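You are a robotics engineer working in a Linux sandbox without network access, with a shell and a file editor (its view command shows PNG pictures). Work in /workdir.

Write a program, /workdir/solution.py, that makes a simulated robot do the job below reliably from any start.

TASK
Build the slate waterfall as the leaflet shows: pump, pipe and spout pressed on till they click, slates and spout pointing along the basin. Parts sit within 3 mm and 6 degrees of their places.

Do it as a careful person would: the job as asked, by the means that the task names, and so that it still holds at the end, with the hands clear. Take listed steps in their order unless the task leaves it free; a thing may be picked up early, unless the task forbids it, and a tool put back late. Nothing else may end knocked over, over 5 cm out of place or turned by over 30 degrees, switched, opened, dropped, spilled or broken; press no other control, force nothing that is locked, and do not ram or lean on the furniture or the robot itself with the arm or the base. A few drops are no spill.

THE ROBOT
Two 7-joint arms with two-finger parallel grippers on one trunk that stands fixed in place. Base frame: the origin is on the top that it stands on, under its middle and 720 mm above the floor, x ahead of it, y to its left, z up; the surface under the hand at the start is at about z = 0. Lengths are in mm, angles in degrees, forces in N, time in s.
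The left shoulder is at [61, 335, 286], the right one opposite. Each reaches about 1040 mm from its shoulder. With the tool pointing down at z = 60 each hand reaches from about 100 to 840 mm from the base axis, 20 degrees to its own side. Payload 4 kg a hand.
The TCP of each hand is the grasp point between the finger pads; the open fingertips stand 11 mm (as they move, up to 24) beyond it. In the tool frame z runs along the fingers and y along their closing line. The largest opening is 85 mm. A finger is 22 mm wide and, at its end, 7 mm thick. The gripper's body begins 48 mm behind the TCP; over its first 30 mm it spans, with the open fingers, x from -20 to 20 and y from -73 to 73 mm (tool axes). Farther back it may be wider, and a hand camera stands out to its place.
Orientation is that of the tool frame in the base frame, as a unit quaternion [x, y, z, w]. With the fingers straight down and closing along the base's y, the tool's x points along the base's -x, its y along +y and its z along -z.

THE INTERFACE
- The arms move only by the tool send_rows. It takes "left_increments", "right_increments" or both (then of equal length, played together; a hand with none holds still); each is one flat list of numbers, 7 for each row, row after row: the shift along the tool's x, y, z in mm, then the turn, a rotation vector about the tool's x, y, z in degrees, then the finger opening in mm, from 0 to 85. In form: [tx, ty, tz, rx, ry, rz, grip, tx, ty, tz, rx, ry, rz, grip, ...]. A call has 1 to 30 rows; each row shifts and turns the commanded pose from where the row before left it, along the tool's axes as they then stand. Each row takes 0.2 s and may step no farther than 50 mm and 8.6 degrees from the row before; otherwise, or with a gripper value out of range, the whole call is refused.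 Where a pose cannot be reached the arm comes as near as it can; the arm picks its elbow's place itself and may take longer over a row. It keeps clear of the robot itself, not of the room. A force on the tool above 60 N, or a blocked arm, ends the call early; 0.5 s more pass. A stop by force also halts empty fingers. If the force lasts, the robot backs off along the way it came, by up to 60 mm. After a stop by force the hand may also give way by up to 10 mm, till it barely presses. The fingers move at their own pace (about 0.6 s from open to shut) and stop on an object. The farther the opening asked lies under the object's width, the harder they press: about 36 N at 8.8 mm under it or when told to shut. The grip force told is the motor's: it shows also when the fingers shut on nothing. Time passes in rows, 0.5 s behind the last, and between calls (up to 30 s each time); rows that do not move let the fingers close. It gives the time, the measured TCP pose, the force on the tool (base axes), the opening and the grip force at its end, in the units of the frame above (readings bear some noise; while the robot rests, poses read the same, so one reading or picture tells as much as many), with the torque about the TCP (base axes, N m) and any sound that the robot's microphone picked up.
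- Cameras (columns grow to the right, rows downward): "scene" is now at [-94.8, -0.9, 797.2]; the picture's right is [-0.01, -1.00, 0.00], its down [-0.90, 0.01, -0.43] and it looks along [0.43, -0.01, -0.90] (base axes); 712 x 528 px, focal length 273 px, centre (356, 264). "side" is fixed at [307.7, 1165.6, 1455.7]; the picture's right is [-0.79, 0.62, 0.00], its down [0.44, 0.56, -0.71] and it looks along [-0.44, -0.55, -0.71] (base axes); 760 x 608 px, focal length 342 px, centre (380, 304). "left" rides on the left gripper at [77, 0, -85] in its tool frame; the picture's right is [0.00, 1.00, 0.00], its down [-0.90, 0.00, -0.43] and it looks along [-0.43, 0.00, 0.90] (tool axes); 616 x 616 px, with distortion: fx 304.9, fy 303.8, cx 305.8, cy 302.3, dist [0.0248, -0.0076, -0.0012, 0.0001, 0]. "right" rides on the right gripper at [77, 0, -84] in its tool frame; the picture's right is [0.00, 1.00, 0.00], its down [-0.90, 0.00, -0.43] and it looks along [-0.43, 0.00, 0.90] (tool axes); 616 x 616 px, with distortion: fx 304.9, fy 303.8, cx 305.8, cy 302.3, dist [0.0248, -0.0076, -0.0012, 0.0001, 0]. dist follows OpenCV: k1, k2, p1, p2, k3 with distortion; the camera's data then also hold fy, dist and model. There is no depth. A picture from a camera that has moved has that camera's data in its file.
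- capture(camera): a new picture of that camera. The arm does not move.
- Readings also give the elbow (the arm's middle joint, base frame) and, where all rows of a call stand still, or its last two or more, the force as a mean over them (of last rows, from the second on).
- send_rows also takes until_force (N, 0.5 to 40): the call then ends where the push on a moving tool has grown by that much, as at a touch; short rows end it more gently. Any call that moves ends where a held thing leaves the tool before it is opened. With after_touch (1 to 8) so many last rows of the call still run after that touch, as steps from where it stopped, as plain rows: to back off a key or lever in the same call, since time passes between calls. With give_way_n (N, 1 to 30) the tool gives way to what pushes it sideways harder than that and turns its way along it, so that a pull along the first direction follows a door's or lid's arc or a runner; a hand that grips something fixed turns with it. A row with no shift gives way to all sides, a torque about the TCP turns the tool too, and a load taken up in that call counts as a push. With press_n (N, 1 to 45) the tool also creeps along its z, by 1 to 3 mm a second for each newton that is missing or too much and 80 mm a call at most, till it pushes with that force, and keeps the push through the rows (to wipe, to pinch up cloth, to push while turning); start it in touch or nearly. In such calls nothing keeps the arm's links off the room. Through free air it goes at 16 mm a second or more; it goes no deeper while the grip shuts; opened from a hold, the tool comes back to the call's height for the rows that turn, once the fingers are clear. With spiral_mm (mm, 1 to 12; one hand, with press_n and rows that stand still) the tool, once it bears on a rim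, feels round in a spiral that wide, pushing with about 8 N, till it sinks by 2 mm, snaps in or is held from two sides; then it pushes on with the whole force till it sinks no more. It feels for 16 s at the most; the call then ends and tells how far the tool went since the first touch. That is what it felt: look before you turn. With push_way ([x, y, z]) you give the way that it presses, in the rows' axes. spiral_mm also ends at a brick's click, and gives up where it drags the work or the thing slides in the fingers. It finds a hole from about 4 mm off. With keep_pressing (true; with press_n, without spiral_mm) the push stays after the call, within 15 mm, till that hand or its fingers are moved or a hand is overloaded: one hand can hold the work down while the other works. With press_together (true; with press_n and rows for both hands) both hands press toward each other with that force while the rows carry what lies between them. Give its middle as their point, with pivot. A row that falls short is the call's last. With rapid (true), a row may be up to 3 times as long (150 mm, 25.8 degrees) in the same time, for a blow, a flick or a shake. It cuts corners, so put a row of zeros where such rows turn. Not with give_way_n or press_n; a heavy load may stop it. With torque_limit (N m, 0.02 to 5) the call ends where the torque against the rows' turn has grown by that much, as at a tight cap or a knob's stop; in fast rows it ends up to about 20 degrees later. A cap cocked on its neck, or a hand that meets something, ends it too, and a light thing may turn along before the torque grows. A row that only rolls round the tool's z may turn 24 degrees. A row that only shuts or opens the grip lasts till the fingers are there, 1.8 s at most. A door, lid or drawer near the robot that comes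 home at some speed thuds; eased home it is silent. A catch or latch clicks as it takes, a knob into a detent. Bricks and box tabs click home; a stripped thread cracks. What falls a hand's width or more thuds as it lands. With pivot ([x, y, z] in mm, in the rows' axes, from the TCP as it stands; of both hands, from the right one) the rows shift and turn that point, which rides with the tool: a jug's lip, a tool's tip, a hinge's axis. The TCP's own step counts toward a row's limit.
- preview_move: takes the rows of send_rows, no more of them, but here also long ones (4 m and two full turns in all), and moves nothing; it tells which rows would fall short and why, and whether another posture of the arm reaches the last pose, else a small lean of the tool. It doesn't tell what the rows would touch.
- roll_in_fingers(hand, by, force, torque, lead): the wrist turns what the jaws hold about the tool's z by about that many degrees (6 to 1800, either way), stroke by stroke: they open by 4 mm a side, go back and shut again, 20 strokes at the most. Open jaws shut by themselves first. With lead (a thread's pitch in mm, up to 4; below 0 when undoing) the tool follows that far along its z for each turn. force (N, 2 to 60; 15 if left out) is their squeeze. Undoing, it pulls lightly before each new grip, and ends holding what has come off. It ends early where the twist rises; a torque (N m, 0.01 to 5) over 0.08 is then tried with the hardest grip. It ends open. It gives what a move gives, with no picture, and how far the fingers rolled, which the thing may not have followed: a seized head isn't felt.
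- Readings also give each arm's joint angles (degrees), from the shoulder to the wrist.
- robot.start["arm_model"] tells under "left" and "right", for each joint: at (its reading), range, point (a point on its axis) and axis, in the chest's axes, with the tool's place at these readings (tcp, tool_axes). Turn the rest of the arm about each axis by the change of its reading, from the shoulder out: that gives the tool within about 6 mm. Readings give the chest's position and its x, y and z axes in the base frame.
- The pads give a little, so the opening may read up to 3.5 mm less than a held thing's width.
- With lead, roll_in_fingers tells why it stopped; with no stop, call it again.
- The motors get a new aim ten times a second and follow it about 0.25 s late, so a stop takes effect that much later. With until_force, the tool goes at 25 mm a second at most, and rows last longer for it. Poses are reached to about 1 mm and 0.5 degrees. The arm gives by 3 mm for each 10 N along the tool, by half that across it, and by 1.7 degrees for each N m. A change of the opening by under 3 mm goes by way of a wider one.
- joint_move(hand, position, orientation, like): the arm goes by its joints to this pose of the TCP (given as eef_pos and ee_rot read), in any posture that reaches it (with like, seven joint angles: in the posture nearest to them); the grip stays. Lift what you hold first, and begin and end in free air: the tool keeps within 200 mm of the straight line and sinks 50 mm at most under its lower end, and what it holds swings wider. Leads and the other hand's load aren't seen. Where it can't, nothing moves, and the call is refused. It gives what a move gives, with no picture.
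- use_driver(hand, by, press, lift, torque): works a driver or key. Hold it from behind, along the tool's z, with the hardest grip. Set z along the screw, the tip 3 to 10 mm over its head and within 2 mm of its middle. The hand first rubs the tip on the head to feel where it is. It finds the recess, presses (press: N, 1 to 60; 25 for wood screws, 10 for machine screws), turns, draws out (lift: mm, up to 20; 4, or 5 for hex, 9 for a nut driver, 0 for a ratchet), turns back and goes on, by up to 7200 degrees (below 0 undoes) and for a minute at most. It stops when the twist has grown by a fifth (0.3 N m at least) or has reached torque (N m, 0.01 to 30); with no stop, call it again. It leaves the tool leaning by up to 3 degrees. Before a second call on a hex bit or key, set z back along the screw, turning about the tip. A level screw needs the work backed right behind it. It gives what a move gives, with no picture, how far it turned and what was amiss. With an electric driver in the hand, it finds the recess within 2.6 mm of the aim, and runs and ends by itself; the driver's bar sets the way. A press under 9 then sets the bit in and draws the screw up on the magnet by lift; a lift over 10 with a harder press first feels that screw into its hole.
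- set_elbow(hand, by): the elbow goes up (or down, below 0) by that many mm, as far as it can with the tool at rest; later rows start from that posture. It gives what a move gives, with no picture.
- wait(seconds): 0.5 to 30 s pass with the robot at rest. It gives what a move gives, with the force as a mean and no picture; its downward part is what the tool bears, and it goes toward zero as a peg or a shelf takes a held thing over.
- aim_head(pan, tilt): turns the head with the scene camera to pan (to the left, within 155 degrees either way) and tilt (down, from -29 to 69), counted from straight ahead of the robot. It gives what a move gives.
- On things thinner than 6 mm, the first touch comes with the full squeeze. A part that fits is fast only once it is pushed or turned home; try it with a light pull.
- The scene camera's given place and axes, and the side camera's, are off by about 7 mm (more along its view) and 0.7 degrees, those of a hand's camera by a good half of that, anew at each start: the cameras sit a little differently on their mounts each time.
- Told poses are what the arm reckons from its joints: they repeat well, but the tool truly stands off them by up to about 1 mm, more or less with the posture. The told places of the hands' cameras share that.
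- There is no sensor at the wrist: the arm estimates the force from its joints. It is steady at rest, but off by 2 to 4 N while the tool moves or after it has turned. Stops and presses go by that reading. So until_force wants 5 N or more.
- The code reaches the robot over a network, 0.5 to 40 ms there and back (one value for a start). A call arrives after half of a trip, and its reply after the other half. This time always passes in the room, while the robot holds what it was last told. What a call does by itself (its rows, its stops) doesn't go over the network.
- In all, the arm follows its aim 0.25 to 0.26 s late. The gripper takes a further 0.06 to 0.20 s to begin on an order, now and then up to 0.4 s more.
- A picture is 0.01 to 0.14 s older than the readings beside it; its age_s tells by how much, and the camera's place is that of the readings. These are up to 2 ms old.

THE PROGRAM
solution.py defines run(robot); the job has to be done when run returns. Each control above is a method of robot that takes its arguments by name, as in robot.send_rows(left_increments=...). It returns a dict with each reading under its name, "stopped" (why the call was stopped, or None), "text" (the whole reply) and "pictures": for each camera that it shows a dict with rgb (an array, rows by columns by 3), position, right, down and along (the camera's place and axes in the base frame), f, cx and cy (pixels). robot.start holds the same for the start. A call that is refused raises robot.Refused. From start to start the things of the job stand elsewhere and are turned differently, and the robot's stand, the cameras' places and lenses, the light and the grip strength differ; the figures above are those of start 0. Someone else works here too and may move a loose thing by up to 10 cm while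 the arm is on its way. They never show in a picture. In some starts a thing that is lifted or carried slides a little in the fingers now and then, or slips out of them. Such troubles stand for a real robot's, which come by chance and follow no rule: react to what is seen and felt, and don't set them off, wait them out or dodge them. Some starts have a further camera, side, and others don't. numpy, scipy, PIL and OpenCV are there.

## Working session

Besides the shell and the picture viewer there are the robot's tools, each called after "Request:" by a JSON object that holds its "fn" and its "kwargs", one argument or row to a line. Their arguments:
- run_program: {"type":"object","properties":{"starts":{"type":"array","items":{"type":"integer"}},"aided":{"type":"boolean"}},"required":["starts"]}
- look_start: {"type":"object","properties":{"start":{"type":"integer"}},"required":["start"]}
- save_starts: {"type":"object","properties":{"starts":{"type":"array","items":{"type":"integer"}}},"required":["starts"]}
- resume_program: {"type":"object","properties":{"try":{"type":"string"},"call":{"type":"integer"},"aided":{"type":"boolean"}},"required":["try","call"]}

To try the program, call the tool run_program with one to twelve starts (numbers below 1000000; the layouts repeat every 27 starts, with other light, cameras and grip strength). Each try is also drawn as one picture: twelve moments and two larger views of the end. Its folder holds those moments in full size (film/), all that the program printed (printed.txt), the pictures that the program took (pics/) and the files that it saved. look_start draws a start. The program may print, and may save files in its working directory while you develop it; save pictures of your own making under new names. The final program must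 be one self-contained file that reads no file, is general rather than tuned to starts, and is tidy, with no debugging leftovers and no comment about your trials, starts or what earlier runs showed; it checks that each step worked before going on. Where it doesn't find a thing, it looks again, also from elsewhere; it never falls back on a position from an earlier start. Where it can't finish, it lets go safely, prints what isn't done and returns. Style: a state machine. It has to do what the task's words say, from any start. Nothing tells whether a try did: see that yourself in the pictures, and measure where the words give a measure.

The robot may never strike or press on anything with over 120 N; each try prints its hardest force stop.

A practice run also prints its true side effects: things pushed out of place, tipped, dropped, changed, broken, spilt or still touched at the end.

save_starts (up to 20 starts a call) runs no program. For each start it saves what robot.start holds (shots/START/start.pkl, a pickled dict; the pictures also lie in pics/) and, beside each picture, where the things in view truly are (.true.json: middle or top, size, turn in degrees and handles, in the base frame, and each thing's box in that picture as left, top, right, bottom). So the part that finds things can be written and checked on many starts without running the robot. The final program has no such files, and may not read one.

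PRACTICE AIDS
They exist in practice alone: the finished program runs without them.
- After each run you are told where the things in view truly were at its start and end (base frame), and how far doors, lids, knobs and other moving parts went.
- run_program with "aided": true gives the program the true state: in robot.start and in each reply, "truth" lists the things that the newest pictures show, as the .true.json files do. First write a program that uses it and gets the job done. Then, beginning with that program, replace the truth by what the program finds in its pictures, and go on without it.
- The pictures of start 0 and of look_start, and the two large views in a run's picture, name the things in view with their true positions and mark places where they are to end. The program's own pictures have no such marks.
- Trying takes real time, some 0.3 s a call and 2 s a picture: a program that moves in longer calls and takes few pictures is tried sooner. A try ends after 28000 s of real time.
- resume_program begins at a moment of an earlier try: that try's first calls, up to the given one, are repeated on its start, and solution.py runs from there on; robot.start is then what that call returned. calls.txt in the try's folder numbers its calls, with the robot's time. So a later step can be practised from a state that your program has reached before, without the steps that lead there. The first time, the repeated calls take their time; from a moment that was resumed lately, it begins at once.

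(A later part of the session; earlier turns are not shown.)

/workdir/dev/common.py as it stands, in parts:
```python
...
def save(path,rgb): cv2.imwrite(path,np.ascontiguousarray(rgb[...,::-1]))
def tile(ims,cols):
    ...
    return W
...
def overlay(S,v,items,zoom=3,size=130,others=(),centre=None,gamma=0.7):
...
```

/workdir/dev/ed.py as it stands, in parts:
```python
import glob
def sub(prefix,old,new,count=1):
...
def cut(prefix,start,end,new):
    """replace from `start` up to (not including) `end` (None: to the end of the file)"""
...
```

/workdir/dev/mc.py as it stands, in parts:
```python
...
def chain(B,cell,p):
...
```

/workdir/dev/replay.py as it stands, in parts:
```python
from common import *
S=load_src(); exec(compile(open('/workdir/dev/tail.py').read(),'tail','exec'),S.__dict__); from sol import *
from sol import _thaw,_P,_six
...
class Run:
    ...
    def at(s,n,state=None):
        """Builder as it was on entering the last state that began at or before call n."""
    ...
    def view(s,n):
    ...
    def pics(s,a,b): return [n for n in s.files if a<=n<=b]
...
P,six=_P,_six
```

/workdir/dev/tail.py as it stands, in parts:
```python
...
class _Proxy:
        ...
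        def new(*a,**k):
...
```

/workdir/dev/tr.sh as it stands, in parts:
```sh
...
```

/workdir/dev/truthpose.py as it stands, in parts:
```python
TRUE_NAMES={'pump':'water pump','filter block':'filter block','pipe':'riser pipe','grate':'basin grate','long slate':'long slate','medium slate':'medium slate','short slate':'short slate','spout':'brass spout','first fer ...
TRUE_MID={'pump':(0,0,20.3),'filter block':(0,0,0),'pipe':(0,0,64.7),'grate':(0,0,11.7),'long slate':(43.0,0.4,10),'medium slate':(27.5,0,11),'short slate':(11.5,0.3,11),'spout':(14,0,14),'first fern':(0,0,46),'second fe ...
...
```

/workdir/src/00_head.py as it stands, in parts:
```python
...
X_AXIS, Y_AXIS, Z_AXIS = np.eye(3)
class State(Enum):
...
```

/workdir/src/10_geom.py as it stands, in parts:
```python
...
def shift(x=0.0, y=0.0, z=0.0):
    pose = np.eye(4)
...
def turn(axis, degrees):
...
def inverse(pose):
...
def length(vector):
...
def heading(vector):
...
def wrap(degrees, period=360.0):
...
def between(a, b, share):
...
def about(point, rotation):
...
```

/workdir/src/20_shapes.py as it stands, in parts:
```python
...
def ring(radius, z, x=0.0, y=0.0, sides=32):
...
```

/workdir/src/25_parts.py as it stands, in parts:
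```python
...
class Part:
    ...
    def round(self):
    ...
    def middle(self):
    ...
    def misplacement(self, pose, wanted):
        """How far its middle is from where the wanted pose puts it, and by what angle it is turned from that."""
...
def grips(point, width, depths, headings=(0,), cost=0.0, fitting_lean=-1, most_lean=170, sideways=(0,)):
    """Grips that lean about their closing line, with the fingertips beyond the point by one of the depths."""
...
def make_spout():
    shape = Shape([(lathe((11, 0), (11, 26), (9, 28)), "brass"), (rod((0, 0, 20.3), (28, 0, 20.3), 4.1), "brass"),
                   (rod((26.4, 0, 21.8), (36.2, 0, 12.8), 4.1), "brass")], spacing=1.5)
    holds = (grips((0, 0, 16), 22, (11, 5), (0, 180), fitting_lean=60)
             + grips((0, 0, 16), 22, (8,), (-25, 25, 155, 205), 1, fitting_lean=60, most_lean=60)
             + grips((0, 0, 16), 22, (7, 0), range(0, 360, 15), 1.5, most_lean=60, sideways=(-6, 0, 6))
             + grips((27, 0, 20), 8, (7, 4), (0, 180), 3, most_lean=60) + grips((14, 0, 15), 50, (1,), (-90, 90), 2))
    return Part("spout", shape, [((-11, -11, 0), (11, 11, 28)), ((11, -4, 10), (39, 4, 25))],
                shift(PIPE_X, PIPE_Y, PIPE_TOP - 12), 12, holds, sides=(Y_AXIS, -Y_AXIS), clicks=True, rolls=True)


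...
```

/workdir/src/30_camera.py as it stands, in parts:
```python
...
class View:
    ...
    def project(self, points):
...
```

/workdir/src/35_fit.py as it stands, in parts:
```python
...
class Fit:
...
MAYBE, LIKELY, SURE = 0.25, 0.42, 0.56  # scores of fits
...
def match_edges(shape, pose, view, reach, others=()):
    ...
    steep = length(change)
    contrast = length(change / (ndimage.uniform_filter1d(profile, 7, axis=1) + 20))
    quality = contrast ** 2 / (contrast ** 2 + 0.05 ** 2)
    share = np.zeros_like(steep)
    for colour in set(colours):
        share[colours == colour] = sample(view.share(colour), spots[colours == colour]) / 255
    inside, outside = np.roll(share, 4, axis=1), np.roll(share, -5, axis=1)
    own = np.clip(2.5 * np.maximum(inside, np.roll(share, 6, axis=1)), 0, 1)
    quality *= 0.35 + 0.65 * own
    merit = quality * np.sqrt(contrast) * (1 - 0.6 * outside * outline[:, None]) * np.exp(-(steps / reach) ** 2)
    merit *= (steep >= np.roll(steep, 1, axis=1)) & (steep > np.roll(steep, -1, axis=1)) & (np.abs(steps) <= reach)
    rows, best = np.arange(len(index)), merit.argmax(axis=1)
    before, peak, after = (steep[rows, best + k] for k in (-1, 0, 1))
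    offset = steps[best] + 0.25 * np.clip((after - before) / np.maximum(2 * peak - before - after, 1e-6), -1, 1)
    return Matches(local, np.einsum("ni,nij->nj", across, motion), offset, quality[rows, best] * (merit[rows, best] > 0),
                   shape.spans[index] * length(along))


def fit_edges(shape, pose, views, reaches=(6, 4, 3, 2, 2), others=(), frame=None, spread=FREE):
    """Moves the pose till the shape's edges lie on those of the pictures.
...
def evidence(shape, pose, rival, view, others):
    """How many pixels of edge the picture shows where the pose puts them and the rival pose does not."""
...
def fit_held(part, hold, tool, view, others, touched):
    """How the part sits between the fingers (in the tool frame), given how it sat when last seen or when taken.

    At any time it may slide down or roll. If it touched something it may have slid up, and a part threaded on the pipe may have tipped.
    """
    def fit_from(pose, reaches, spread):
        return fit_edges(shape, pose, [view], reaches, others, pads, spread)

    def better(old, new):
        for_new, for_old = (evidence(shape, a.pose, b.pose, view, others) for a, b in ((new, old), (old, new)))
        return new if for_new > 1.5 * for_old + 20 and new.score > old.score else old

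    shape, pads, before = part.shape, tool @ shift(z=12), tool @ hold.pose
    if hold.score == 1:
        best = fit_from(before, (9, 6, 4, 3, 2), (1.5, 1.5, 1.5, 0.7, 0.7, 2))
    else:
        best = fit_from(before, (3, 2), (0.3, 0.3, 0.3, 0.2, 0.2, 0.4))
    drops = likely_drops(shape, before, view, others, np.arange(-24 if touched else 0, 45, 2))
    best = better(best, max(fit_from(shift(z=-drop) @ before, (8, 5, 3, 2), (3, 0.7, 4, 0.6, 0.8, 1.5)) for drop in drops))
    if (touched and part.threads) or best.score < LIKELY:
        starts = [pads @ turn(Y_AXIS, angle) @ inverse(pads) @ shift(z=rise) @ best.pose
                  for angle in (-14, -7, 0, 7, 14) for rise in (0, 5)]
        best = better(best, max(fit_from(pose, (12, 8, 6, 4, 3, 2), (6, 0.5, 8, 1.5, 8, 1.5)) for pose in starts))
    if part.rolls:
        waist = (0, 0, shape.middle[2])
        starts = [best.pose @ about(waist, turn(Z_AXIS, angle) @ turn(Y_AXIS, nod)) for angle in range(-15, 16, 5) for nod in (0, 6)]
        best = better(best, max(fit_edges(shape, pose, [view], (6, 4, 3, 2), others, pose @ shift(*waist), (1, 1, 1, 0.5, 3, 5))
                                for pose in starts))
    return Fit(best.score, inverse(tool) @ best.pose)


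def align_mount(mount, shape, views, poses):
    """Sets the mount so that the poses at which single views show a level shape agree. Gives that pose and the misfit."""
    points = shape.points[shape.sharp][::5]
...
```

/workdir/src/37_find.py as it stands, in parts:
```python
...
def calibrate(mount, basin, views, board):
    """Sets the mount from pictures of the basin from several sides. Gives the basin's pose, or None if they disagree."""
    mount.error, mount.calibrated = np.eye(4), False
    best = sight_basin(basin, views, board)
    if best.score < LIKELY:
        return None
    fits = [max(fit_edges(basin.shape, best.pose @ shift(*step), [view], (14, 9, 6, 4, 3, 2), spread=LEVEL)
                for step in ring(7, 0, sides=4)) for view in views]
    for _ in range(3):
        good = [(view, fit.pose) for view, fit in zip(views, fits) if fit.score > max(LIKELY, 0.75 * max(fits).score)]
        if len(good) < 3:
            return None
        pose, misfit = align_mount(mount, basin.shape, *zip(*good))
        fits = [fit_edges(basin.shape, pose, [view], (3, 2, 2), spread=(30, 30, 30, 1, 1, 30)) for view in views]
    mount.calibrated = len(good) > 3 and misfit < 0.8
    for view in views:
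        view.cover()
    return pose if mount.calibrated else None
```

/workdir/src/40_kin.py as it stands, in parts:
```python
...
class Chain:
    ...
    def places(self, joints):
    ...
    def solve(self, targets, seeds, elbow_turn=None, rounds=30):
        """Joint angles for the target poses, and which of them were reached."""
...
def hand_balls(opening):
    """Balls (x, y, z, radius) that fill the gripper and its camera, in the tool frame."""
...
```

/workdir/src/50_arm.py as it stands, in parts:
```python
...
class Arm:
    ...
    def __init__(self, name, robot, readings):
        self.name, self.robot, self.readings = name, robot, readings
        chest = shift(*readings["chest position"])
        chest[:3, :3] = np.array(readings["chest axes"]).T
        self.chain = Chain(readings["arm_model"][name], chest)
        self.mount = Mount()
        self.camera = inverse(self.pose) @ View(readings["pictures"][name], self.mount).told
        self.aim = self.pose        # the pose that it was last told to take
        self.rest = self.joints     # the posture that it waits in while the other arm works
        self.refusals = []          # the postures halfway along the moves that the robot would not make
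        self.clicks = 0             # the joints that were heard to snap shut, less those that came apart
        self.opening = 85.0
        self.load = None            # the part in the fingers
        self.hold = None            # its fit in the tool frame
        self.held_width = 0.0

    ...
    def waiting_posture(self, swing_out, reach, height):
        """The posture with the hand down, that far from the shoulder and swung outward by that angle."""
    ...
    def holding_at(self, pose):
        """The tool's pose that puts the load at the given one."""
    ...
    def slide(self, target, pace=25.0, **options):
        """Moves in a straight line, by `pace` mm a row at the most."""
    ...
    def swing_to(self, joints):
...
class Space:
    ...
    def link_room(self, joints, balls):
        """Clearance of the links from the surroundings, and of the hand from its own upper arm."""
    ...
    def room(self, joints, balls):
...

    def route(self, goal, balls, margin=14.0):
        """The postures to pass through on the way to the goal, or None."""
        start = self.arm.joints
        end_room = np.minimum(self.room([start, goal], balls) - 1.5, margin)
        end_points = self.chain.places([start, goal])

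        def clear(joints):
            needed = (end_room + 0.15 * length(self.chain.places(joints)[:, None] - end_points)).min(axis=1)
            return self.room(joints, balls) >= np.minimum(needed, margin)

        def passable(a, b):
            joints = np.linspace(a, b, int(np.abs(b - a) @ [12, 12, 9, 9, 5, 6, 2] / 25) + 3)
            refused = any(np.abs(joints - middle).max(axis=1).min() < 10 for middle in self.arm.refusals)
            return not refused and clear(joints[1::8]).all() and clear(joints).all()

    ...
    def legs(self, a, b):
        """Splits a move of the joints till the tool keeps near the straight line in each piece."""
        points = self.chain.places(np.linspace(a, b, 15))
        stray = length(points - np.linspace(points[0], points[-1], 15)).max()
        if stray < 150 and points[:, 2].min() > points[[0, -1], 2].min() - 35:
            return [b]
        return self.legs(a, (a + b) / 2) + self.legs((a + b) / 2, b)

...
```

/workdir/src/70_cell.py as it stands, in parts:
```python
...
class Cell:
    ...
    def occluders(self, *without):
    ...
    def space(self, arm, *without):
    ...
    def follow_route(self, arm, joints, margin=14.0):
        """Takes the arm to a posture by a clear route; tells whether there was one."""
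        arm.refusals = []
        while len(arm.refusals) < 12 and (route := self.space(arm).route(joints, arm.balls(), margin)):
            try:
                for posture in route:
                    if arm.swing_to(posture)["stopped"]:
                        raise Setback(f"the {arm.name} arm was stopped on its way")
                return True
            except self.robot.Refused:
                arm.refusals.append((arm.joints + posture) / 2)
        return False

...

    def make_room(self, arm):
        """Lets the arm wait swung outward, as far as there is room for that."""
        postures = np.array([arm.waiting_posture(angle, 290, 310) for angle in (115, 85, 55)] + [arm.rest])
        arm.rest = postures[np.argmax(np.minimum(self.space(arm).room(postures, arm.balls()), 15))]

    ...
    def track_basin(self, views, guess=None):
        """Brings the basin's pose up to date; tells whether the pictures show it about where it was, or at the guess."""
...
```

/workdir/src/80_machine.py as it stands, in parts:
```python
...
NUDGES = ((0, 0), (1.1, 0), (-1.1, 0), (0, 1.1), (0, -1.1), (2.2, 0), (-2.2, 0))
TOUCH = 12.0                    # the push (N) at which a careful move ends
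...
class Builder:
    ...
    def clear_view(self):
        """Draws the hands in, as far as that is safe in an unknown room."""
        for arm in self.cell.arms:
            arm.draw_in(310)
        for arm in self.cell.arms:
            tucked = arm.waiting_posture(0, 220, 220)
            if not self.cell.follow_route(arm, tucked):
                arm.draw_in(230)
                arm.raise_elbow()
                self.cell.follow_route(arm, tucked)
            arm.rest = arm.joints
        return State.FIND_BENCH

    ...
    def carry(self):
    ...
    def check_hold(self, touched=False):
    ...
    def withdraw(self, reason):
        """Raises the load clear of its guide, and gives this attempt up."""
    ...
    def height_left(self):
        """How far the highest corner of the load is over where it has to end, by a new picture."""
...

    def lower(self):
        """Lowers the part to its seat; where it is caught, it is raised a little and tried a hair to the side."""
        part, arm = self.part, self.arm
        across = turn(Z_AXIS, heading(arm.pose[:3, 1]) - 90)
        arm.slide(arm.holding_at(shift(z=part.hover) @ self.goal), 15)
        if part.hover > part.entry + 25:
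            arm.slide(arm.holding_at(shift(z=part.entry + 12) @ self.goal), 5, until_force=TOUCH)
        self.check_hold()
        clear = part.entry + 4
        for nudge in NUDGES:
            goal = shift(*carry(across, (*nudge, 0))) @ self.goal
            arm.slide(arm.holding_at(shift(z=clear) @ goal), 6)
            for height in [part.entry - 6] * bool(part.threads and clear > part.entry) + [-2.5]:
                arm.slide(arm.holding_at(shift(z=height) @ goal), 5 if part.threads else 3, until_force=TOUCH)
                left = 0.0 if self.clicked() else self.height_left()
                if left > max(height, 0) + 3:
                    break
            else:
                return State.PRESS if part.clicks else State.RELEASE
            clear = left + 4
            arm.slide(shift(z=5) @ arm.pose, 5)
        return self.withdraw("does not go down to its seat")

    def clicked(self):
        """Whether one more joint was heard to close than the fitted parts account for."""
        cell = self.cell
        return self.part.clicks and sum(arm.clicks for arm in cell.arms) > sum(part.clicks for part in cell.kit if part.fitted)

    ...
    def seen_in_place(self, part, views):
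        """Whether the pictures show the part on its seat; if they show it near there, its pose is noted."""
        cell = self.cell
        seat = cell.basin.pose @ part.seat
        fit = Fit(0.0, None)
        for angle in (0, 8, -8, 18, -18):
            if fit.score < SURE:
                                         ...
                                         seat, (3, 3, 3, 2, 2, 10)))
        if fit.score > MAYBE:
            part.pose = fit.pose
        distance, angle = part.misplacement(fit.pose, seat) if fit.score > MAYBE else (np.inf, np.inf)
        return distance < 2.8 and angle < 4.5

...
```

```bash
cd /workdir/dev; cat > /tmp/e.py <<'EOF'
import sys; sys.path.insert(0,'/workdir/dev')
from ed import *
cut('25','    holds = (grips((0, 0, 16), 22, (11, 5), (0, 180)','             + grips((27, 0, 20), 8',
'''    flats = np.arange(11.25, 360, 22.5)
    holds = (grips((0, 0, 16), 22, (11, 5), flats[[0, 7, 8, 15]], fitting_lean=60)
             + grips((0, 0, 16), 22, (8,), flats[[1, 6, 9, 14]], fitting_lean=60, most_lean=60, sideways=(-4, 4))
             + grips((0, 0, 16), 22, (7, 0), flats, 1.5, most_lean=60, sideways=(-6, 0, 6))
''')
cut('35','    if (touched and part.threads) or best.score < LIKELY:','    return Fit(best.score, inverse(tool) @ best.pose)',
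'''    if part.rolls:
        waist = (0, 0, shape.middle[2])
        starts = [best.pose @ about(waist, turn(Z_AXIS, angle) @ turn(Y_AXIS, nod)) for angle in range(-25, 26, 5) for nod in (0, 6)]
        best = better(best, max(fit_edges(shape, pose, [view], (6, 4, 3, 2), others, pose @ shift(*waist), (1, 1, 1, 0.5, 3, 5))
                                for pose in starts))
    if (touched and part.entry > 20) or best.score < LIKELY:
        starts = [pads @ turn(Y_AXIS, angle) @ inverse(pads) @ shift(z=rise) @ best.pose
                  for angle in (-14, -7, 0, 7, 14) for rise in (0, 5)]
        best = better(best, max(fit_from(pose, (12, 8, 6, 4, 3, 2), (6, 0.5, 8, 1.5, 8, 1.5)) for pose in starts))
''')
sub('35','it may have slid up, and a part threaded on the pipe may have tipped.','it may have slid up or, in a long guide, tipped.')
sub('35','''    quality *= 0.35 + 0.65 * own
''','''    quality *= 1 - (1 - own) * np.where(colours == "pipe", 0.4, 0.65)   # copper mirrors other colours
''')
sub('37','misfit < 0.8','misfit < 1.6')
sub('50','stray < 150','stray < 75')
sub('50','''        self.clicks = 0 ''','''        self.stops = []             # the postures in which something was in its way
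        self.clicks = 0 ''')
sub('50','''        end_points = self.chain.places([start, goal])
''','''        end_points = self.chain.places([start, goal])
        barred = self.arm.refusals + [stop for stop in self.arm.stops if np.abs(stop - [start, goal]).max(axis=1).min() > 12]
''')
sub('50','''            refused = any(np.abs(joints - middle).max(axis=1).min() < 10 for middle in self.arm.refusals)
            return not refused and clear''','''            tried = any(np.abs(joints - posture).max(axis=1).min() < 10 for posture in barred)
            return not tried and clear''')
sub('50','''    def route(self, goal''','''    def allows_slide(self, target):
        """Whether the arm can take the tool straight to the target, with its links clear and no joint whipping round."""
        joints, balls = self.arm.joints[None], hand_balls(60)
        needed = min(self.link_room(joints, balls)[0], 4) - 6
        for share in np.linspace(0.125, 1, 8):
            before = joints
            joints, reached = self.chain.solve([between(self.arm.pose, target, share)], before, rounds=10)
            if not reached[0] or np.abs(joints - before).max() > 20 or self.link_room(joints, balls)[0] < needed:
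                return False
        return True

    def route(self, goal''')
sub('70','''                    if arm.swing_to(posture)["stopped"]:
''','''                    before = arm.joints
                    if arm.swing_to(posture)["stopped"]:
                        arm.stops.append(arm.joints)
                        arm.swing_to(before)
''')
sub('70','''    def make_room(self, arm):''','''    def ease(self, arm):
        """Moves the hand a short way level, to where the arm has most room."""
        steps = np.vstack([ring(radius, 0, sides=12) for radius in (0, 25, 50, 75)])
        joints, reached = arm.chain.solve([shift(*step) @ arm.pose for step in steps], [arm.joints] * len(steps))
        merit = np.minimum(self.space(arm).room(joints, arm.balls()), 15) - length(steps) / 5
        arm.slide(shift(*steps[np.argmax(merit - 100 * ~reached)]) @ arm.pose, 15)

    def make_room(self, arm):''')
sub('80','''            tucked = arm.waiting_posture(0, 220, 220)
''','''            tucked = arm.waiting_posture(0, 220, 220)
            self.cell.ease(arm)
''')
cut('80','    def lower(self):','    def clicked(self):','''    def steer(self, pose, pace, **options):
        """Moves the load straight to the pose, however it now sits in the fingers."""
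        arm, target = self.arm, self.arm.holding_at(pose)
        if not self.cell.space(arm).allows_slide(target):
            self.withdraw("has turned too far in the fingers")
        if "blocked" in str(arm.slide(target, pace, **options)["stopped"]):
            self.withdraw("can't be lowered, as the arm is blocked")

    def lower(self):
        """Lowers the part to its seat; where it is caught, it is raised a little and tried a hair to the side."""
        part, arm = self.part, self.arm
        across = turn(Z_AXIS, heading(arm.pose[:3, 1]) - 90)
        self.steer(shift(z=part.hover) @ self.goal, 15)
        if part.hover > part.entry + 25:
            self.steer(shift(z=part.entry + 12) @ self.goal, 5, until_force=TOUCH)
        self.check_hold()
        clear = part.entry + 4
        for nudge in NUDGES:
            goal = shift(*carry(across, (*nudge, 0))) @ self.goal
            self.steer(shift(z=clear) @ goal, 6)
            for height in [part.entry - 6] * bool(part.threads and clear > part.entry) + [-2.5]:
                self.steer(shift(z=height) @ goal, 5 if part.threads else 3, until_force=TOUCH)
                left = 0.0 if self.clicked() else self.height_left()
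                if left > max(height + 3, min(part.entry / 2, 5.5)):
                    break
            else:
                return State.PRESS if part.clicks else State.RELEASE
            clear = left + 4
            arm.slide(shift(z=5) @ arm.pose, 5)
        return self.withdraw("does not go down to its seat")

''')
EOF
python3 /tmp/e.py; python3 - <<'EOF'
from replay import *
sp=make_spout(); print(len(sp.grips),len(sp.possible_grips))
import collections
print(collections.Counter((round(heading(g.tool[:3,1])-90,1),round(g.cost,1)) for g in sp.possible_grips if g.fits and abs(g.tool[2,2])>0.999))
EOF
bash tr.sh 016_start93 300 400
```

```text
1754 1094
Counter({(33.7, 1.0): 2, (-213.8, 1.0): 2, (-146.2, 1.0): 2, (-33.7, 1.0): 2, (11.2, 0.0): 1, (-191.2, 0.0): 1, (-168.8, 0.0): 1, (-11.3, 0.0): 1, (11.2, 1.5): 1, (-191.2, 1.5): 1, (-168.8, 1.5): 1, (-11.3, 1.5): 1})
  held 0.41 moved [0.0,-0.0,0.0,-0.0,0.0,-0.0]
  held 0.41 moved [0.0,-0.0,0.0,-0.0,0.0,-0.0]
  basin True [710.2,-345.9,-31.6] yaw 180.0 tilt 0.0
  goal-seat [0.3,0.2,-0.1,0.0,-0.0,-0.0]
LOWER spout #302 t=546
  held 0.40 moved [0.0,-0.0,0.0,-0.0,0.0,-0.0]
#306 s r UF12 -> [761.3,-363.9,149.7] F[-0.2,1.1,5.7] w22.1  ['heard: snap']
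PRESS spout #306 t=554
RELEASE spout #306 t=554
VERIFY spout #308 t=556
  basin True [710.0,-346.2,-31.9] yaw 179.9 tilt 0.0
  in place spout True [0.1,0.1,0.4,0.1,-0.1,3.2]
CHOOSE spout #312 t=566
LOCATE first fern #312 t=566
  sighting first fern 0.67 [183.3,-336.9,-39.4] yaw -4.4 tilt 0.0
PLAN first fern #316 t=574
  plan first fern right aside 1 cost 1.8 w 39 open 57.0 tool [-8.0,0.0,46.8] yaw 180.0 tilt 150.0
PICK first fern #316 t=574
#321 s r UF12 -> [190.5,-335.1,6.1] F[-0.5,-0.9,-2.4] w57.2  
SET_DOWN first fern #324 t=596
#329 s r UF12 -> [413.6,-266.3,15.8] F[-1.4,-1.0,6.0] w38.5  
CHOOSE first fern #331 t=607
LOCATE first fern #331 t=607
  sighting first fern 0.73 [406.0,-266.7,-29.7] yaw 99.1 tilt 0.0
PLAN first fern #335 t=611
  plan first fern right aside 0 cost 3.2 w 39 open 57.0 tool [-3.3,0.0,51.7] yaw 180.0 tilt 170.0
PICK first fern #335 t=611
#340 s r UF12 -> [409.4,-266.1,19.8] F[-2.5,-2.4,-1.5] w57.2  
CARRY first fern #343 t=625
AIM first fern #345 t=633
  basin True [709.5,-346.0,-31.5] yaw 179.9 tilt 0.0
  goal-seat [-0.5,0.6,-0.6,0.0,0.0,0.0]
LOWER first fern #350 t=636
#354 s r UF12 -> [767.0,-303.2,47.0] F[-1.0,-1.0,1.7] w38.7  
  left 1.1
RELEASE first fern #355 t=642
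VERIFY first fern #357 t=646
  basin True [710.3,-345.7,-31.3] yaw 179.9 tilt 0.0
  in place first fern True [-0.4,0.6,0.5,-0.2,-0.2,0.0]
CHOOSE first fern #361 t=657
LOCATE second fern #361 t=657
  sighting second fern 0.70 [294.8,-444.2,-29.7] yaw 52.8 tilt 0.0
PLAN second fern #366 t=668
  plan second fern right aside 0 cost 4.8 w 39 open 57.0 tool [-6.5,0.0,50.8] yaw 180.0 tilt 160.0
PICK second fern #366 t=668
#371 s r UF12 -> [300.4,-441.8,18.4] F[1.0,-1.3,-0.8] w57.7  
  held 0.81 moved [2.3,-0.2,6.8,0.0,0.2,-0.1]
CARRY second fern #374 t=683
!! CARRY: the second fern slipped out of the fingers
RECOVER second fern #377 t=690
VERIFY second fern #377 t=690
  basin False [710.3,-345.7,-31.3] yaw 179.9 tilt 0.0
FIND_BASIN second fern #377 t=690
#378 s r UF12 -> [650.1,-299.4,179.4] F[-0.5,-3.2,0.4] w47.3  
  basin False [710.3,-345.7,-31.3] yaw 179.9 tilt 0.0
!! FIND_BASIN: the basin was not where it had been
RECOVER second fern #382 t=705
VERIFY second fern #382 t=705
  basin True [709.9,-346.1,-31.3] yaw 180.0 tilt 0.0
  in place second fern False [-1.5,-0.3,26.1,0.4,-0.1,-0.0]
!! the second fern is not on its seat
CHOOSE second fern #386 t=716
LOCATE second fern #386 t=716
  sighting second fern 0.67 [620.3,-352.1,34.8] yaw 108.4 tilt 77.9
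PLAN second fern #390 t=722
!! PLAN: the second fern can't be taken where it lies
RECOVER second fern #390 t=722
CHOOSE second fern #390 t=722
LOCATE second fern #390 t=722
  sighting second fern 0.70 [620.7,-352.0,34.9] yaw 124.5 tilt 76.1
PLAN second fern #394 t=728
!! PLAN: the second fern can't be taken where it lies
RECOVER second fern #394 t=728
CHOOSE second fern #394 t=728
LOCATE second fern #394 t=728
  sighting second fern 0.71 [620.7,-352.1,34.6] yaw 124.8 tilt 76.2
PLAN second fern #398 t=734
!! PLAN: the second fern can't be taken where it lies
RECOVER second fern #398 t=734
CHOOSE second fern #398 t=734
LOCATE second fern #398 t=734
```

```bash
cd /workdir/dev; cat held.py; cat tp.py; grep -n "^def " common.py; bash tr.sh 016_start93 280 313 all; python3 tp.py 016_start93 spout 284 335
```

```text
# held.py RUN call call ... : overlays of the held part
from replay import *
R=Run(sys.argv[1]); ims=[]; want=list(map(int,sys.argv[2:]))
for w in want:
    B=R.at(w-1); a=B.arm; hold=a.hold
    for n in R.pics(R.n+1,w):
        v=R.view(n); tool=v.told@inverse(a.camera); hold=fit_held(B.part,hold,tool,v,B.cell.occluders(),R.state=="LOWER")
    px=v.project(carry(tool@hold.pose,B.part.shape.corners)).clip(0,616); size=np.ptp(px,axis=0).max()+90
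    ims.append(overlay(S,v,[(B.part.shape,tool@hold.pose)],zoom=500/size,size=size,centre=(px.min(0)+px.max(0))/2,others=B.cell.occluders())); print(w,round(hold.score,2),six(hold.pose))
save('/tmp/a.png',tile(ims,min(3,len(ims))))
# tp.py RUN NAME FROM TO : true poses of a part at each picture
from replay import *
R=Run(sys.argv[1])
for n in range(int(sys.argv[3]),int(sys.argv[4])+1):
    r=R.calls.get(n,[0]*5)[4]
    if isinstance(r,dict):
        for t in r.get('truth') or []:
            if sys.argv[2] in t['name'] and R.calls[n][2]=='capture': print(n,R.calls[n][2],t.get('centre') or t.get('top'),t.get('yaw'),t.get('tilt'))
3:def load_src(upto='99'):
8:def picture(path):
10:def save(path,rgb): cv2.imwrite(path,np.ascontiguousarray(rgb[...,::-1]))
11:def tile(ims,cols):
16:def ortho(S,v,T,x0,x1,y0,y1,s=4,gamma=1.0,step=10):
27:def overlay(S,v,items,zoom=3,size=130,others=(),centre=None,gamma=0.7):
40:def handview(S,f,mount,width=85):
47:def classes(v): return np.clip(sum(v.share(k)[...,None]/255*np.array(c) for k,c in COL.items()),0,255).astype(np.uint8)
#280 joint r  -> [693.2,-319.1,200.3] F[-1.2,1.9,1.4] w53.3  
#281 pic 97 right
#282 joint r  -> [671.3,-320.4,185.1] F[-0.3,-0.5,1.3] w53.3  
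#283 pic 98 right
  basin True [710.1,-346.3,-31.7] yaw 180.0 tilt 0.0
  in place short slate True [-0.6,-0.5,0.4,-0.1,-0.3,0.2]
CHOOSE short slate #283 t=506
LOCATE spout #283 t=506
#284 joint r  -> [302.4,-266.6,79.9] F[-0.3,-0.9,0.6] w53.3  
#285 pic 99 right
#286 joint r  -> [266.8,-236.7,46.8] F[-0.9,-0.6,1.7] w53.3  
#287 pic 100 right
  sighting spout 0.78 [304.5,-299.7,-30.5] yaw -64.9 tilt 0.0
PLAN spout #287 t=514
  plan spout right aside 0 cost 4.9 w 22 open 32.0 tool [4.6,-0.0,28.7] yaw -0.0 tilt 160.0
PICK spout #287 t=514
#288 s r  -> [266.7,-236.8,46.7] F[-1.4,-1.5,2.6] w32.5  
#289 joint r  -> [313.0,-318.5,41.3] F[-0.2,-0.6,2.2] w32.5  
#290 pic 101 right
#291 s r  -> [313.4,-317.4,41.1] F[-0.3,-1.2,1.0] w32.5  
#292 s r UF12 -> [306.0,-302.7,-3.2] F[-1.3,1.0,1.2] w32.5  
#293 s r  -> [306.5,-302.9,-3.2] F[-0.9,1.6,1.4] w22.4  
#294 s r  -> [306.2,-302.7,41.3] F[0.9,0.5,-0.5] w22.4  
#295 pic 102 right
  held 0.65 moved [0.0,-0.1,0.1,0.0,0.0,-0.1]
CARRY spout #295 t=531
#296 joint r  -> [553.6,-295.3,148.4] F[-0.5,1.4,0.9] w22.4  
#297 joint r  -> [760.3,-364.6,179.1] F[0.2,2.7,-0.2] w22.1  
AIM spout #297 t=541
#298 pic 103 right
  held 0.41 moved [0.0,-0.0,0.0,-0.0,0.0,-0.0]
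#299 s r  -> [760.9,-379.4,179.4] F[-0.9,1.5,0.0] w22.1  
#300 pic 104 right
  held 0.41 moved [0.0,-0.0,0.0,-0.0,0.0,-0.0]
#301 s r  -> [760.8,-319.4,179.7] F[0.6,0.1,-0.7] w22.1  
#302 pic 105 right
  held 0.41 moved [0.0,-0.0,0.0,-0.0,0.0,-0.0]
  basin True [710.2,-345.9,-31.6] yaw 180.0 tilt 0.0
  goal-seat [0.3,0.2,-0.1,0.0,-0.0,-0.0]
LOWER spout #302 t=546
#303 s r  -> [760.5,-364.6,179.9] F[1.6,1.1,-1.5] w22.1  
#304 pic 106 right
  held 0.40 moved [0.0,-0.0,0.0,-0.0,0.0,-0.0]
#305 s r  -> [759.9,-363.7,165.0] F[0.3,-0.8,-2.7] w22.1  
#306 s r UF12 -> [761.3,-363.9,149.7] F[-0.2,1.1,5.7] w22.1  ['heard: snap']
PRESS spout #306 t=554
RELEASE spout #306 t=554
#307 s r  -> [760.9,-363.8,146.7] F[-1.0,1.8,2.3] w31.2  
#308 s r  -> [745.0,-363.6,191.1] F[-2.2,2.8,4.3] w31.2  
VERIFY spout #308 t=556
#309 joint r  -> [767.0,-292.2,236.1] F[0.6,2.9,1.9] w31.2  
#310 pic 107 right
#311 joint r  -> [708.8,-282.2,219.4] F[-2.0,2.2,0.4] w31.2  
#312 pic 108 right
  basin True [710.0,-346.2,-31.9] yaw 179.9 tilt 0.0
  in place spout True [0.1,0.1,0.4,0.1,-0.1,3.2]
CHOOSE spout #312 t=566
LOCATE first fern #312 t=566
#313 joint r  -> [266.7,-294.4,91.6] F[-0.5,3.3,1.3] w31.2  
285 capture [311.0, -313.0, -16.0] -65.0 0
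287 capture [311.0, -313.0, -16.0] -65.0 0
290 capture [311.0, -313.0, -16.0] -65.0 0
295 capture [311.0, -312.0, 29.0] -65.0 1
298 capture [750.0, -368.0, 166.0] -171.0 2
300 capture [751.0, -383.0, 166.0] -171.0 2
302 capture [751.0, -322.0, 167.0] -171.0 2
304 capture [750.0, -368.0, 167.0] -171.0 2
310 capture [751.0, -367.0, 137.0] -171.0 0
312 capture [751.0, -367.0, 137.0] -171.0 0
314 capture [751.0, -367.0, 137.0] -171.0 0
316 capture [751.0, -367.0, 137.0] -171.0 0
319 capture [751.0, -367.0, 137.0] -171.0 0
324 capture [751.0, -367.0, 137.0] -171.0 0
327 capture [751.0, -367.0, 137.0] -171.0 0
333 capture [751.0, -367.0, 137.0] -171.0 0
335 capture [751.0, -367.0, 137.0] -171.0 0
```

```bash
cd /workdir/dev; cat > k1.py <<'EOF'
from replay import *
R=Run('016_start93'); B=R.at(297,'AIM'); a=B.arm; part=B.part; ims=[]
v=R.view(298); tool=v.told@inverse(a.camera); before=tool@a.hold.pose; oth=B.cell.occluders(); waist=(0,0,part.shape.middle[2])
for ang in range(-15,16,3):
    p=before@about(waist,turn(Z_AXIS,ang)); f0=fit_edges(part.shape,p,[v],(),oth); f=fit_edges(part.shape,p,[v],(6,4,3,2),oth,p@shift(*waist),(1,1,1,.5,3,5))
    print(ang,round(f0.score,2),round(f.score,2),six(inverse(before)@f.pose),round(evidence(part.shape,f.pose,before,v,oth)),round(evidence(part.shape,before,f.pose,v,oth)))
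for p in (before,before@turn(Z_AXIS,9)):
    px=v.project(carry(p,part.shape.corners)); size=np.ptp(px,axis=0).max()+60
    ims.append(overlay(S,v,[(part.shape,p)],zoom=450/size,size=size,centre=(px.min(0)+px.max(0))/2,others=oth))
B=R.at(308,'VERIFY'); c=B.cell; vs=[R.view(n) for n in (310,312)]; c.track_basin(vs); part=B.part; seat=c.basin.pose@part.seat; oth=c.occluders(part)
for ang in range(-15,16,3):
    p=seat@turn(Z_AXIS,ang); f=fit_edges(part.shape,p,vs,(8,5,3,2),oth,seat,(3,3,3,2,2,10)); print(ang,round(fit_edges(part.shape,p,vs,(),oth).score,2),round(f.score,2),six(inverse(seat)@f.pose))
for v in vs:
    p=seat@turn(Z_AXIS,9); px=v.project(carry(p,part.shape.corners)); size=np.ptp(px,axis=0).max()+60
    ims.append(overlay(S,v,[(part.shape,p)],zoom=450/size,size=size,centre=(px.min(0)+px.max(0))/2,others=oth))
save('/tmp/a.png',tile(ims,4))
EOF
python3 k1.py
```

```text
Traceback (most recent call last):
  File "/workdir/dev/k1.py", line 5, in <module>
    p=before@about(waist,turn(Z_AXIS,ang)); f0=fit_edges(part.shape,p,[v],(),oth); f=fit_edges(part.shape,p,[v],(6,4,3,2),oth,p@shift(*waist),(1,1,1,.5,3,5))
                                               ~~~~~~~~~^^^^^^^^^^^^^^^^^^^^^^^^^
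  File "/workdir/src/35_fit.py", line 80, in fit_edges
    found = [(view, match_edges(shape, pose, view, reach or 2, others)) for view in views]
                    ~~~~~~~~~~~^^^^^^^^^^^^^^^^^^^^^^^^^^^^^^^^^^^^^^^
  File "/workdir/src/35_fit.py", line 62, in match_edges
    quality *= 1 - (1 - own) * np.where(colours == "pipe", 0.4, 0.65)   # copper mirrors other colours
                   ~~~~~~~~~~^~~~~~~~~~~~~~~~~~~~~~~~~~~~~~~~~~~~~~~~
ValueError: operands could not be broadcast together with shapes (75,21) (75,) 
```

View /tmp/a.png

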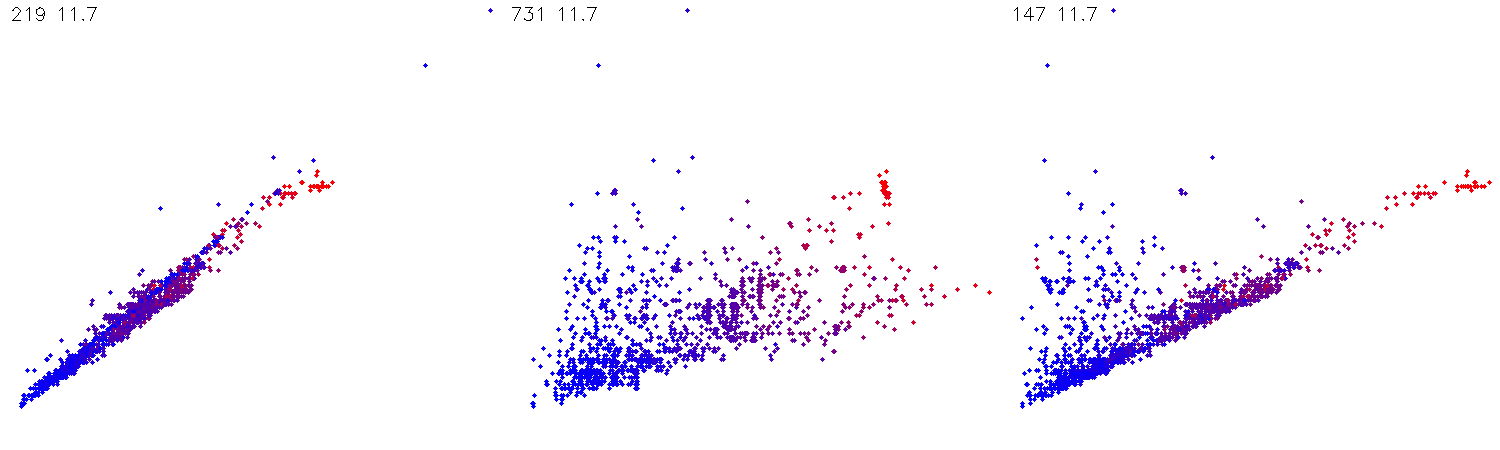

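```bash
cd /workdir/dev; python3 - <<'EOF'
from ed import *
sub('35','np.where(colours == "pipe", 0.4, 0.65)   #','np.where(colours == "pipe", 0.4, 0.65)[:, None]     #')
EOF
python3 k1.py
```

```text
-15 0.3 0.4 [0.2, -0.1, -0.3, -0.0, -0.1, -15.1] 26 64
-12 0.29 0.39 [0.2, -0.1, -0.3, -0.0, -0.1, -12.1] 34 64
-9 0.36 0.42 [0.1, -0.1, -0.3, -0.0, -0.1, -9.8] 45 63
-6 0.38 0.49 [0.2, -0.1, -0.3, -0.0, -0.1, -6.6] 66 62
-3 0.34 0.45 [0.1, -0.1, -0.3, -0.0, 0.1, -3.4] 48 58
0 0.4 0.51 [0.2, -0.0, -0.3, -0.0, -0.4, 0.5] 0 0
3 0.46 0.59 [0.2, -0.1, -0.3, 0.0, -0.2, 3.4] 69 47
6 0.29 0.72 [0.2, -0.0, -0.4, -0.1, 0.9, 8.8] 96 64
9 0.48 0.72 [0.1, -0.1, -0.4, -0.1, 0.9, 9.3] 95 64
12 0.26 0.56 [0.2, -0.0, -0.4, -0.1, 0.5, 14.3] 49 64
15 0.38 0.58 [0.1, -0.2, -0.4, -0.1, 0.5, 14.8] 51 64
-15 0.44 0.49 [0.1, 0.1, 0.4, 0.1, -0.1, -11.6]
-12 0.46 0.48 [0.1, 0.1, 0.5, 0.1, -0.0, -10.9]
-9 0.47 0.51 [0.1, 0.1, 0.4, 0.1, -0.1, -6.3]
-6 0.49 0.52 [0.1, 0.1, 0.5, 0.1, -0.1, -4.6]
-3 0.5 0.57 [0.1, 0.1, 0.5, 0.1, -0.1, 0.2]
0 0.55 0.55 [0.1, 0.1, 0.5, 0.1, -0.1, 2.4]
3 0.54 0.78 [0.0, 0.2, 0.4, 0.0, -0.1, 9.4]
6 0.5 0.78 [0.0, 0.1, 0.4, 0.0, -0.1, 9.5]
9 0.69 0.79 [0.0, 0.1, 0.4, 0.0, -0.1, 9.6]
12 0.63 0.79 [0.0, 0.1, 0.4, 0.0, -0.0, 9.7]
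15 0.54 0.78 [0.0, 0.0, 0.4, -0.0, -0.0, 9.8]
```

View /tmp/a.png

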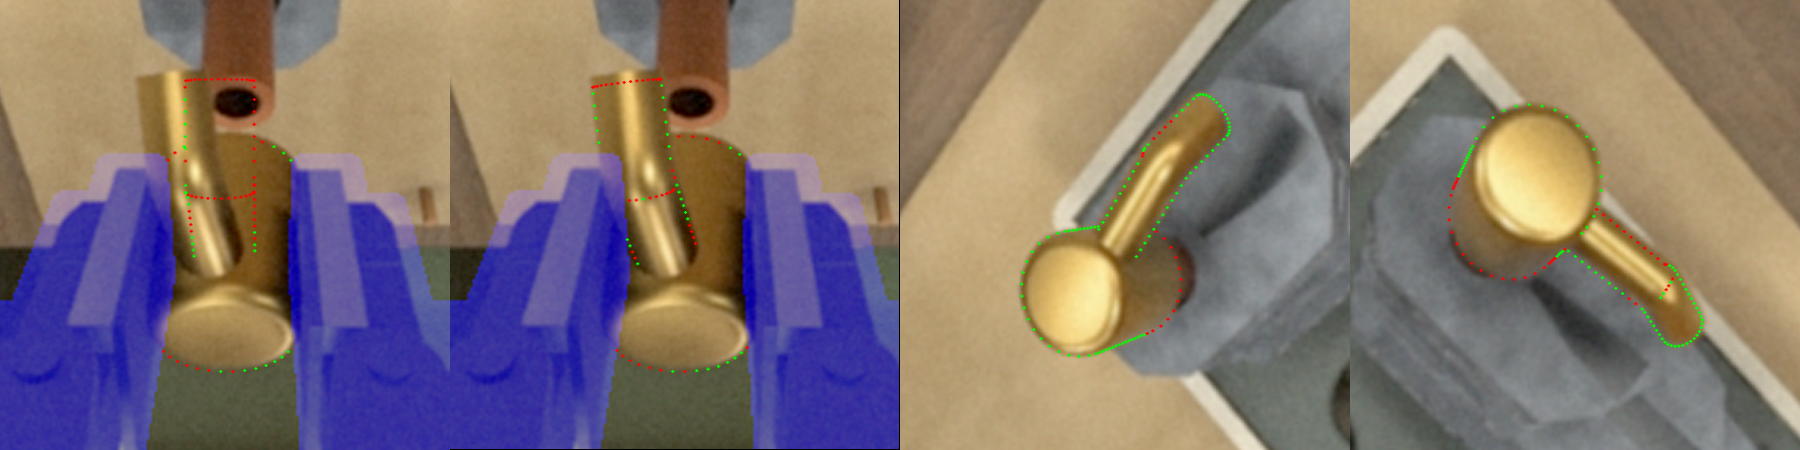

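```bash
cd /workdir/dev; cat hreg.py; cat c6.py; cat par.sh; cat truthpose.py
```

```text
# hreg.py RUN : re-run the in-hand fits of a run and compare with the truth
from replay import *
exec(open('/workdir/dev/truthpose.py').read())
for name in sys.argv[1:]:
    R=Run(name); hold=None; out=[]; cnt=0; t0=time.time(); errs=[]; scores={}
    for k,st in enumerate(R.states):
        end=R.states[k+1][1] if k+1<len(R.states) else max(R.calls)
        if st[2] not in('CARRY','SET_DOWN','AIM','LOWER','PRESS'): continue
        B=R.at(st[1],st[2]); a=B.arm
        if a.load is None: continue
        if a.hold.score==1: hold=a.hold; last=st[1]
        for n in R.pics(st[1]+1,end):
            v=R.view(n); tool=v.told@inverse(a.camera); old=hold
            touched=any(isinstance(R.calls[m][4],dict) and (R.calls[m][4].get('stopped') or 'press_n' in R.calls[m][3]) for m in range(last+1,n)); last=n
            hold=fit_held(a.load,hold,tool,v,B.cell.occluders(),st[2]=="LOWER" and n!=R.pics(st[1]+1,end)[0]); cnt+=1
            T=[t for t in R.calls[n][4].get('truth',[]) if t['name']==TRUE_NAMES[a.load.name] and 'centre' in t]
            pose=tool@hold.pose; c=carry(pose,TRUE_MID[a.load.name]); e=None
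            if T:
                t=min(T,key=lambda t:length(c-t['centre'])); e=np.r_[c-t['centre'],min(abs(tilt(pose)-t.get('tilt',0)),abs(180-tilt(pose)-t.get('tilt',0)))]; errs.append(e)
            mv=hold.pose@inverse(old.pose); scores.setdefault(a.load.name.split()[-1],[]).append(hold.score)
            if max(gap(mv,np.eye(4)))>2 or hold.score<0.45 or (e is not None and (length(e[:3])>3 or e[3]>3)):
                out.append(f'  {name[-2:]} {st[2]} {a.load.name} #{n} {"T" if touched else ""} {hold.score:.2f} mv {six(mv)} err {None if e is None else e.round(1).tolist()}'.replace(', ',','))
    print(name,cnt,f'{time.time()-t0:.0f}s rms',np.sqrt(np.mean(np.square(errs),axis=0)).round(2) if errs else '',' '.join(f'{k[:3]}{min(v):.2f}' for k,v in scores.items()));  print('\n'.join(out[:9])) if out else 0
from replay import *
for name in sys.argv[1:]:
    R=Run(name); hold=None; out=[]
    for k,st in enumerate(R.states[:-1]):
        if st[2] not in('CARRY','AIM','LOWER'): continue
        B=R.at(st[1],st[2]); a=B.arm
        if a.load is None or a.load.name!='spout': continue
        a.load.rolls=True
        if st[2]=='CARRY': hold=a.hold
        for n in R.pics(st[1]+1,R.states[k+1][1]):
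            v=R.view(n); tool=v.told@inverse(a.camera); hold=fit_held(a.load,hold,tool,v,B.cell.occluders(),False)
            t=[t for t in R.calls[n][4]['truth'] if t['name']=='brass spout'][0]; p=tool@hold.pose
            out.append(f"{hold.score:.2f} y{heading(p[:3,0]):.0f}/{t['yaw']:.0f} t{tilt(p):.0f}/{t['tilt']}")
    print(name,' | '.join(out))
export OMP_NUM_THREADS=1 OPENBLAS_NUM_THREADS=1; f=$1; shift; printf '%s\n' "$@" | xargs -P2 -n1 python3 $f
TRUE_NAMES={'pump':'water pump','filter block':'filter block','pipe':'riser pipe','grate':'basin grate','long slate':'long slate','medium slate':'medium slate','short slate':'short slate','spout':'brass spout','first fern':'potted button fern','second fern':'potted button fern','basin':'waterfall basin'}
TRUE_MID={'pump':(0,0,20.3),'filter block':(0,0,0),'pipe':(0,0,64.7),'grate':(0,0,11.7),'long slate':(43.0,0.4,10),'medium slate':(27.5,0,11),'short slate':(11.5,0.3,11),'spout':(14,0,14),'first fern':(0,0,46),'second fern':(0,0,46),'basin':(0,0,28)}
def true_thing(truth,name):
    c=[t for t in truth if t['name']==TRUE_NAMES[name]]
    if not c: return None
    return c[-1] if name=='second fern' else c[0]
def true_pose(truth,name):
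    t=true_thing(truth,name)
    return None if t is None else shift(*t['centre'])@turn(Z_AXIS,t['yaw'])@shift(*-np.array(TRUE_MID[name]))
```

```bash
cd /workdir/dev; python3 - <<'EOF'
from ed import *
sub('35','''        return new if for_new > 1.5 * for_old + 20 and new.score > old.score else old''','''        return new if new.score > old.score + 0.12 * (for_new < 1.5 * for_old + 20) and for_new > for_old else old''')
cut('80','''        fit = Fit(0.0, None)
        for angle in (0, 8''','''        if fit.score > MAYBE:
            part.pose''','''        angles = range(-18, 19, 6) if len(part.twins) == 1 else (0,)
        fit = max(fit_edges(part.shape, seat @ turn(Z_AXIS, angle), views, (8, 5, 3, 2), cell.occluders(part), seat,
                            (3, 3, 3, 2, 2, 10)) for angle in angles)
''')
EOF
cat > vreg.py <<'EOF'
# vreg.py RUN : re-run the VERIFY / REVIEW fits and compare with the truth
from replay import *
exec(open('/workdir/dev/truthpose.py').read())
for name in sys.argv[1:]:
    R=Run(name); out=[]; E=[]
    for k,st in enumerate(R.states[:-1]):
        if st[2] not in('VERIFY','REVIEW'): continue
        B=R.at(st[1],st[2]); c=B.cell; ns=R.pics(st[1]+1,R.states[k+1][1])
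        if not ns: continue
        vs=[R.view(n) for n in ns]
        if not c.track_basin(vs): continue
        for part in [B.part] if st[2]=='VERIFY' else c.kit[3:]:
            ok=B.seen_in_place(part,vs); seat=c.basin.pose@part.seat; d,a=part.misplacement(part.pose,seat)
            T=[t for t in R.calls[ns[-1]][4].get('truth',[]) if t['name']==TRUE_NAMES[part.name] and 'centre' in t]
            if not T: continue
            m=carry(part.pose,TRUE_MID[part.name]); t=min(T,key=lambda t:length(m-t['centre'])); e=length(m-t['centre']); ey=0 if part.round else wrap(heading(part.pose[:3,0])-t['yaw'],180)
            E.append((e,ey))
            if not ok or e>2.5 or abs(ey)>1.6 or d>2 or a>2.5: out.append(f"  {st[2]} #{st[1]} {part.name} {ok} off {d:.1f} {a:.1f} err {e:.1f} {ey:.1f} tilt {t.get('tilt')}")
    print(name,len(E),np.sqrt(np.mean(np.square(E),axis=0))); print('\n'.join(out)) if out else 0
EOF
bash par.sh vreg.py $(cd ../runs; ls -d 016_* 015_*) 2>&1 | tail -70
```

```text
numpy/_core/fromnumeric.py:3860: RuntimeWarning: Mean of empty slice.
  return _methods._mean(a, axis=axis, dtype=dtype,
numpy/_core/_methods.py:144: RuntimeWarning: invalid value encountered in scalar divide
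  ret = ret.dtype.type(ret / rcount)
015_start55 0 nan
015_start56 17 [0.92 0.29]
015_start58 17 [0.98 0.22]
015_start59 17 [0.92 0.24]
015_start60 17 [1.14 0.2 ]
015_start61 17 [1.27 0.28]
  VERIFY #449 spout True off 0.9 4.4 err 0.9 -0.0 tilt 0
  REVIEW #518 spout True off 1.5 4.2 err 1.2 0.3 tilt 0
015_start64 17 [1.03 0.21]
015_start67 17 [1.01 0.26]
015_start65 18 [0.9  0.37]
  VERIFY #379 spout False off 2.4 8.0 err 0.6 -0.1 tilt 0
015_start69 17 [1.95 0.32]
  REVIEW #436 long slate True off 1.1 0.3 err 2.9 0.0 tilt 0
  REVIEW #436 first fern True off 1.2 0.3 err 2.6 0.0 tilt 0
015_start70 17 [1.08 0.45]
  VERIFY #252 long slate True off 2.2 0.5 err 1.3 -0.2 tilt 0
015_start78 17 [0.8  0.33]
016_start100 17 [1.03 0.2 ]
016_start101 17 [1.03 0.29]
016_start102 17 [1.03 0.46]
016_start104 17 [0.97 0.31]
016_start103 17 [2.23 0.21]
  VERIFY #171 grate True off 1.4 0.4 err 2.9 0.3 tilt 0
  VERIFY #205 long slate True off 0.9 0.2 err 2.6 -0.1 tilt 0
  REVIEW #433 grate True off 1.1 0.4 err 3.2 0.2 tilt 0
  REVIEW #433 long slate True off 0.5 0.4 err 3.1 -0.2 tilt 0
016_start107 17 [1.09 0.39]
016_start106 17 [1.45 0.18]
016_start81 17 [1.32 0.31]
016_start55 17 [1.43 0.25]
  VERIFY #191 grate True off 1.3 0.3 err 3.1 -0.4 tilt 0
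016_start93 10 [11.24  0.24]
  VERIFY #308 spout False off 2.5 9.7 err 1.5 0.6 tilt 0
  VERIFY #382 second fern False off 26.1 0.4 err 35.2 0.0 tilt 75
016_start95 17 [0.98 0.25]
016_start98 17 [1.12 0.26]
```

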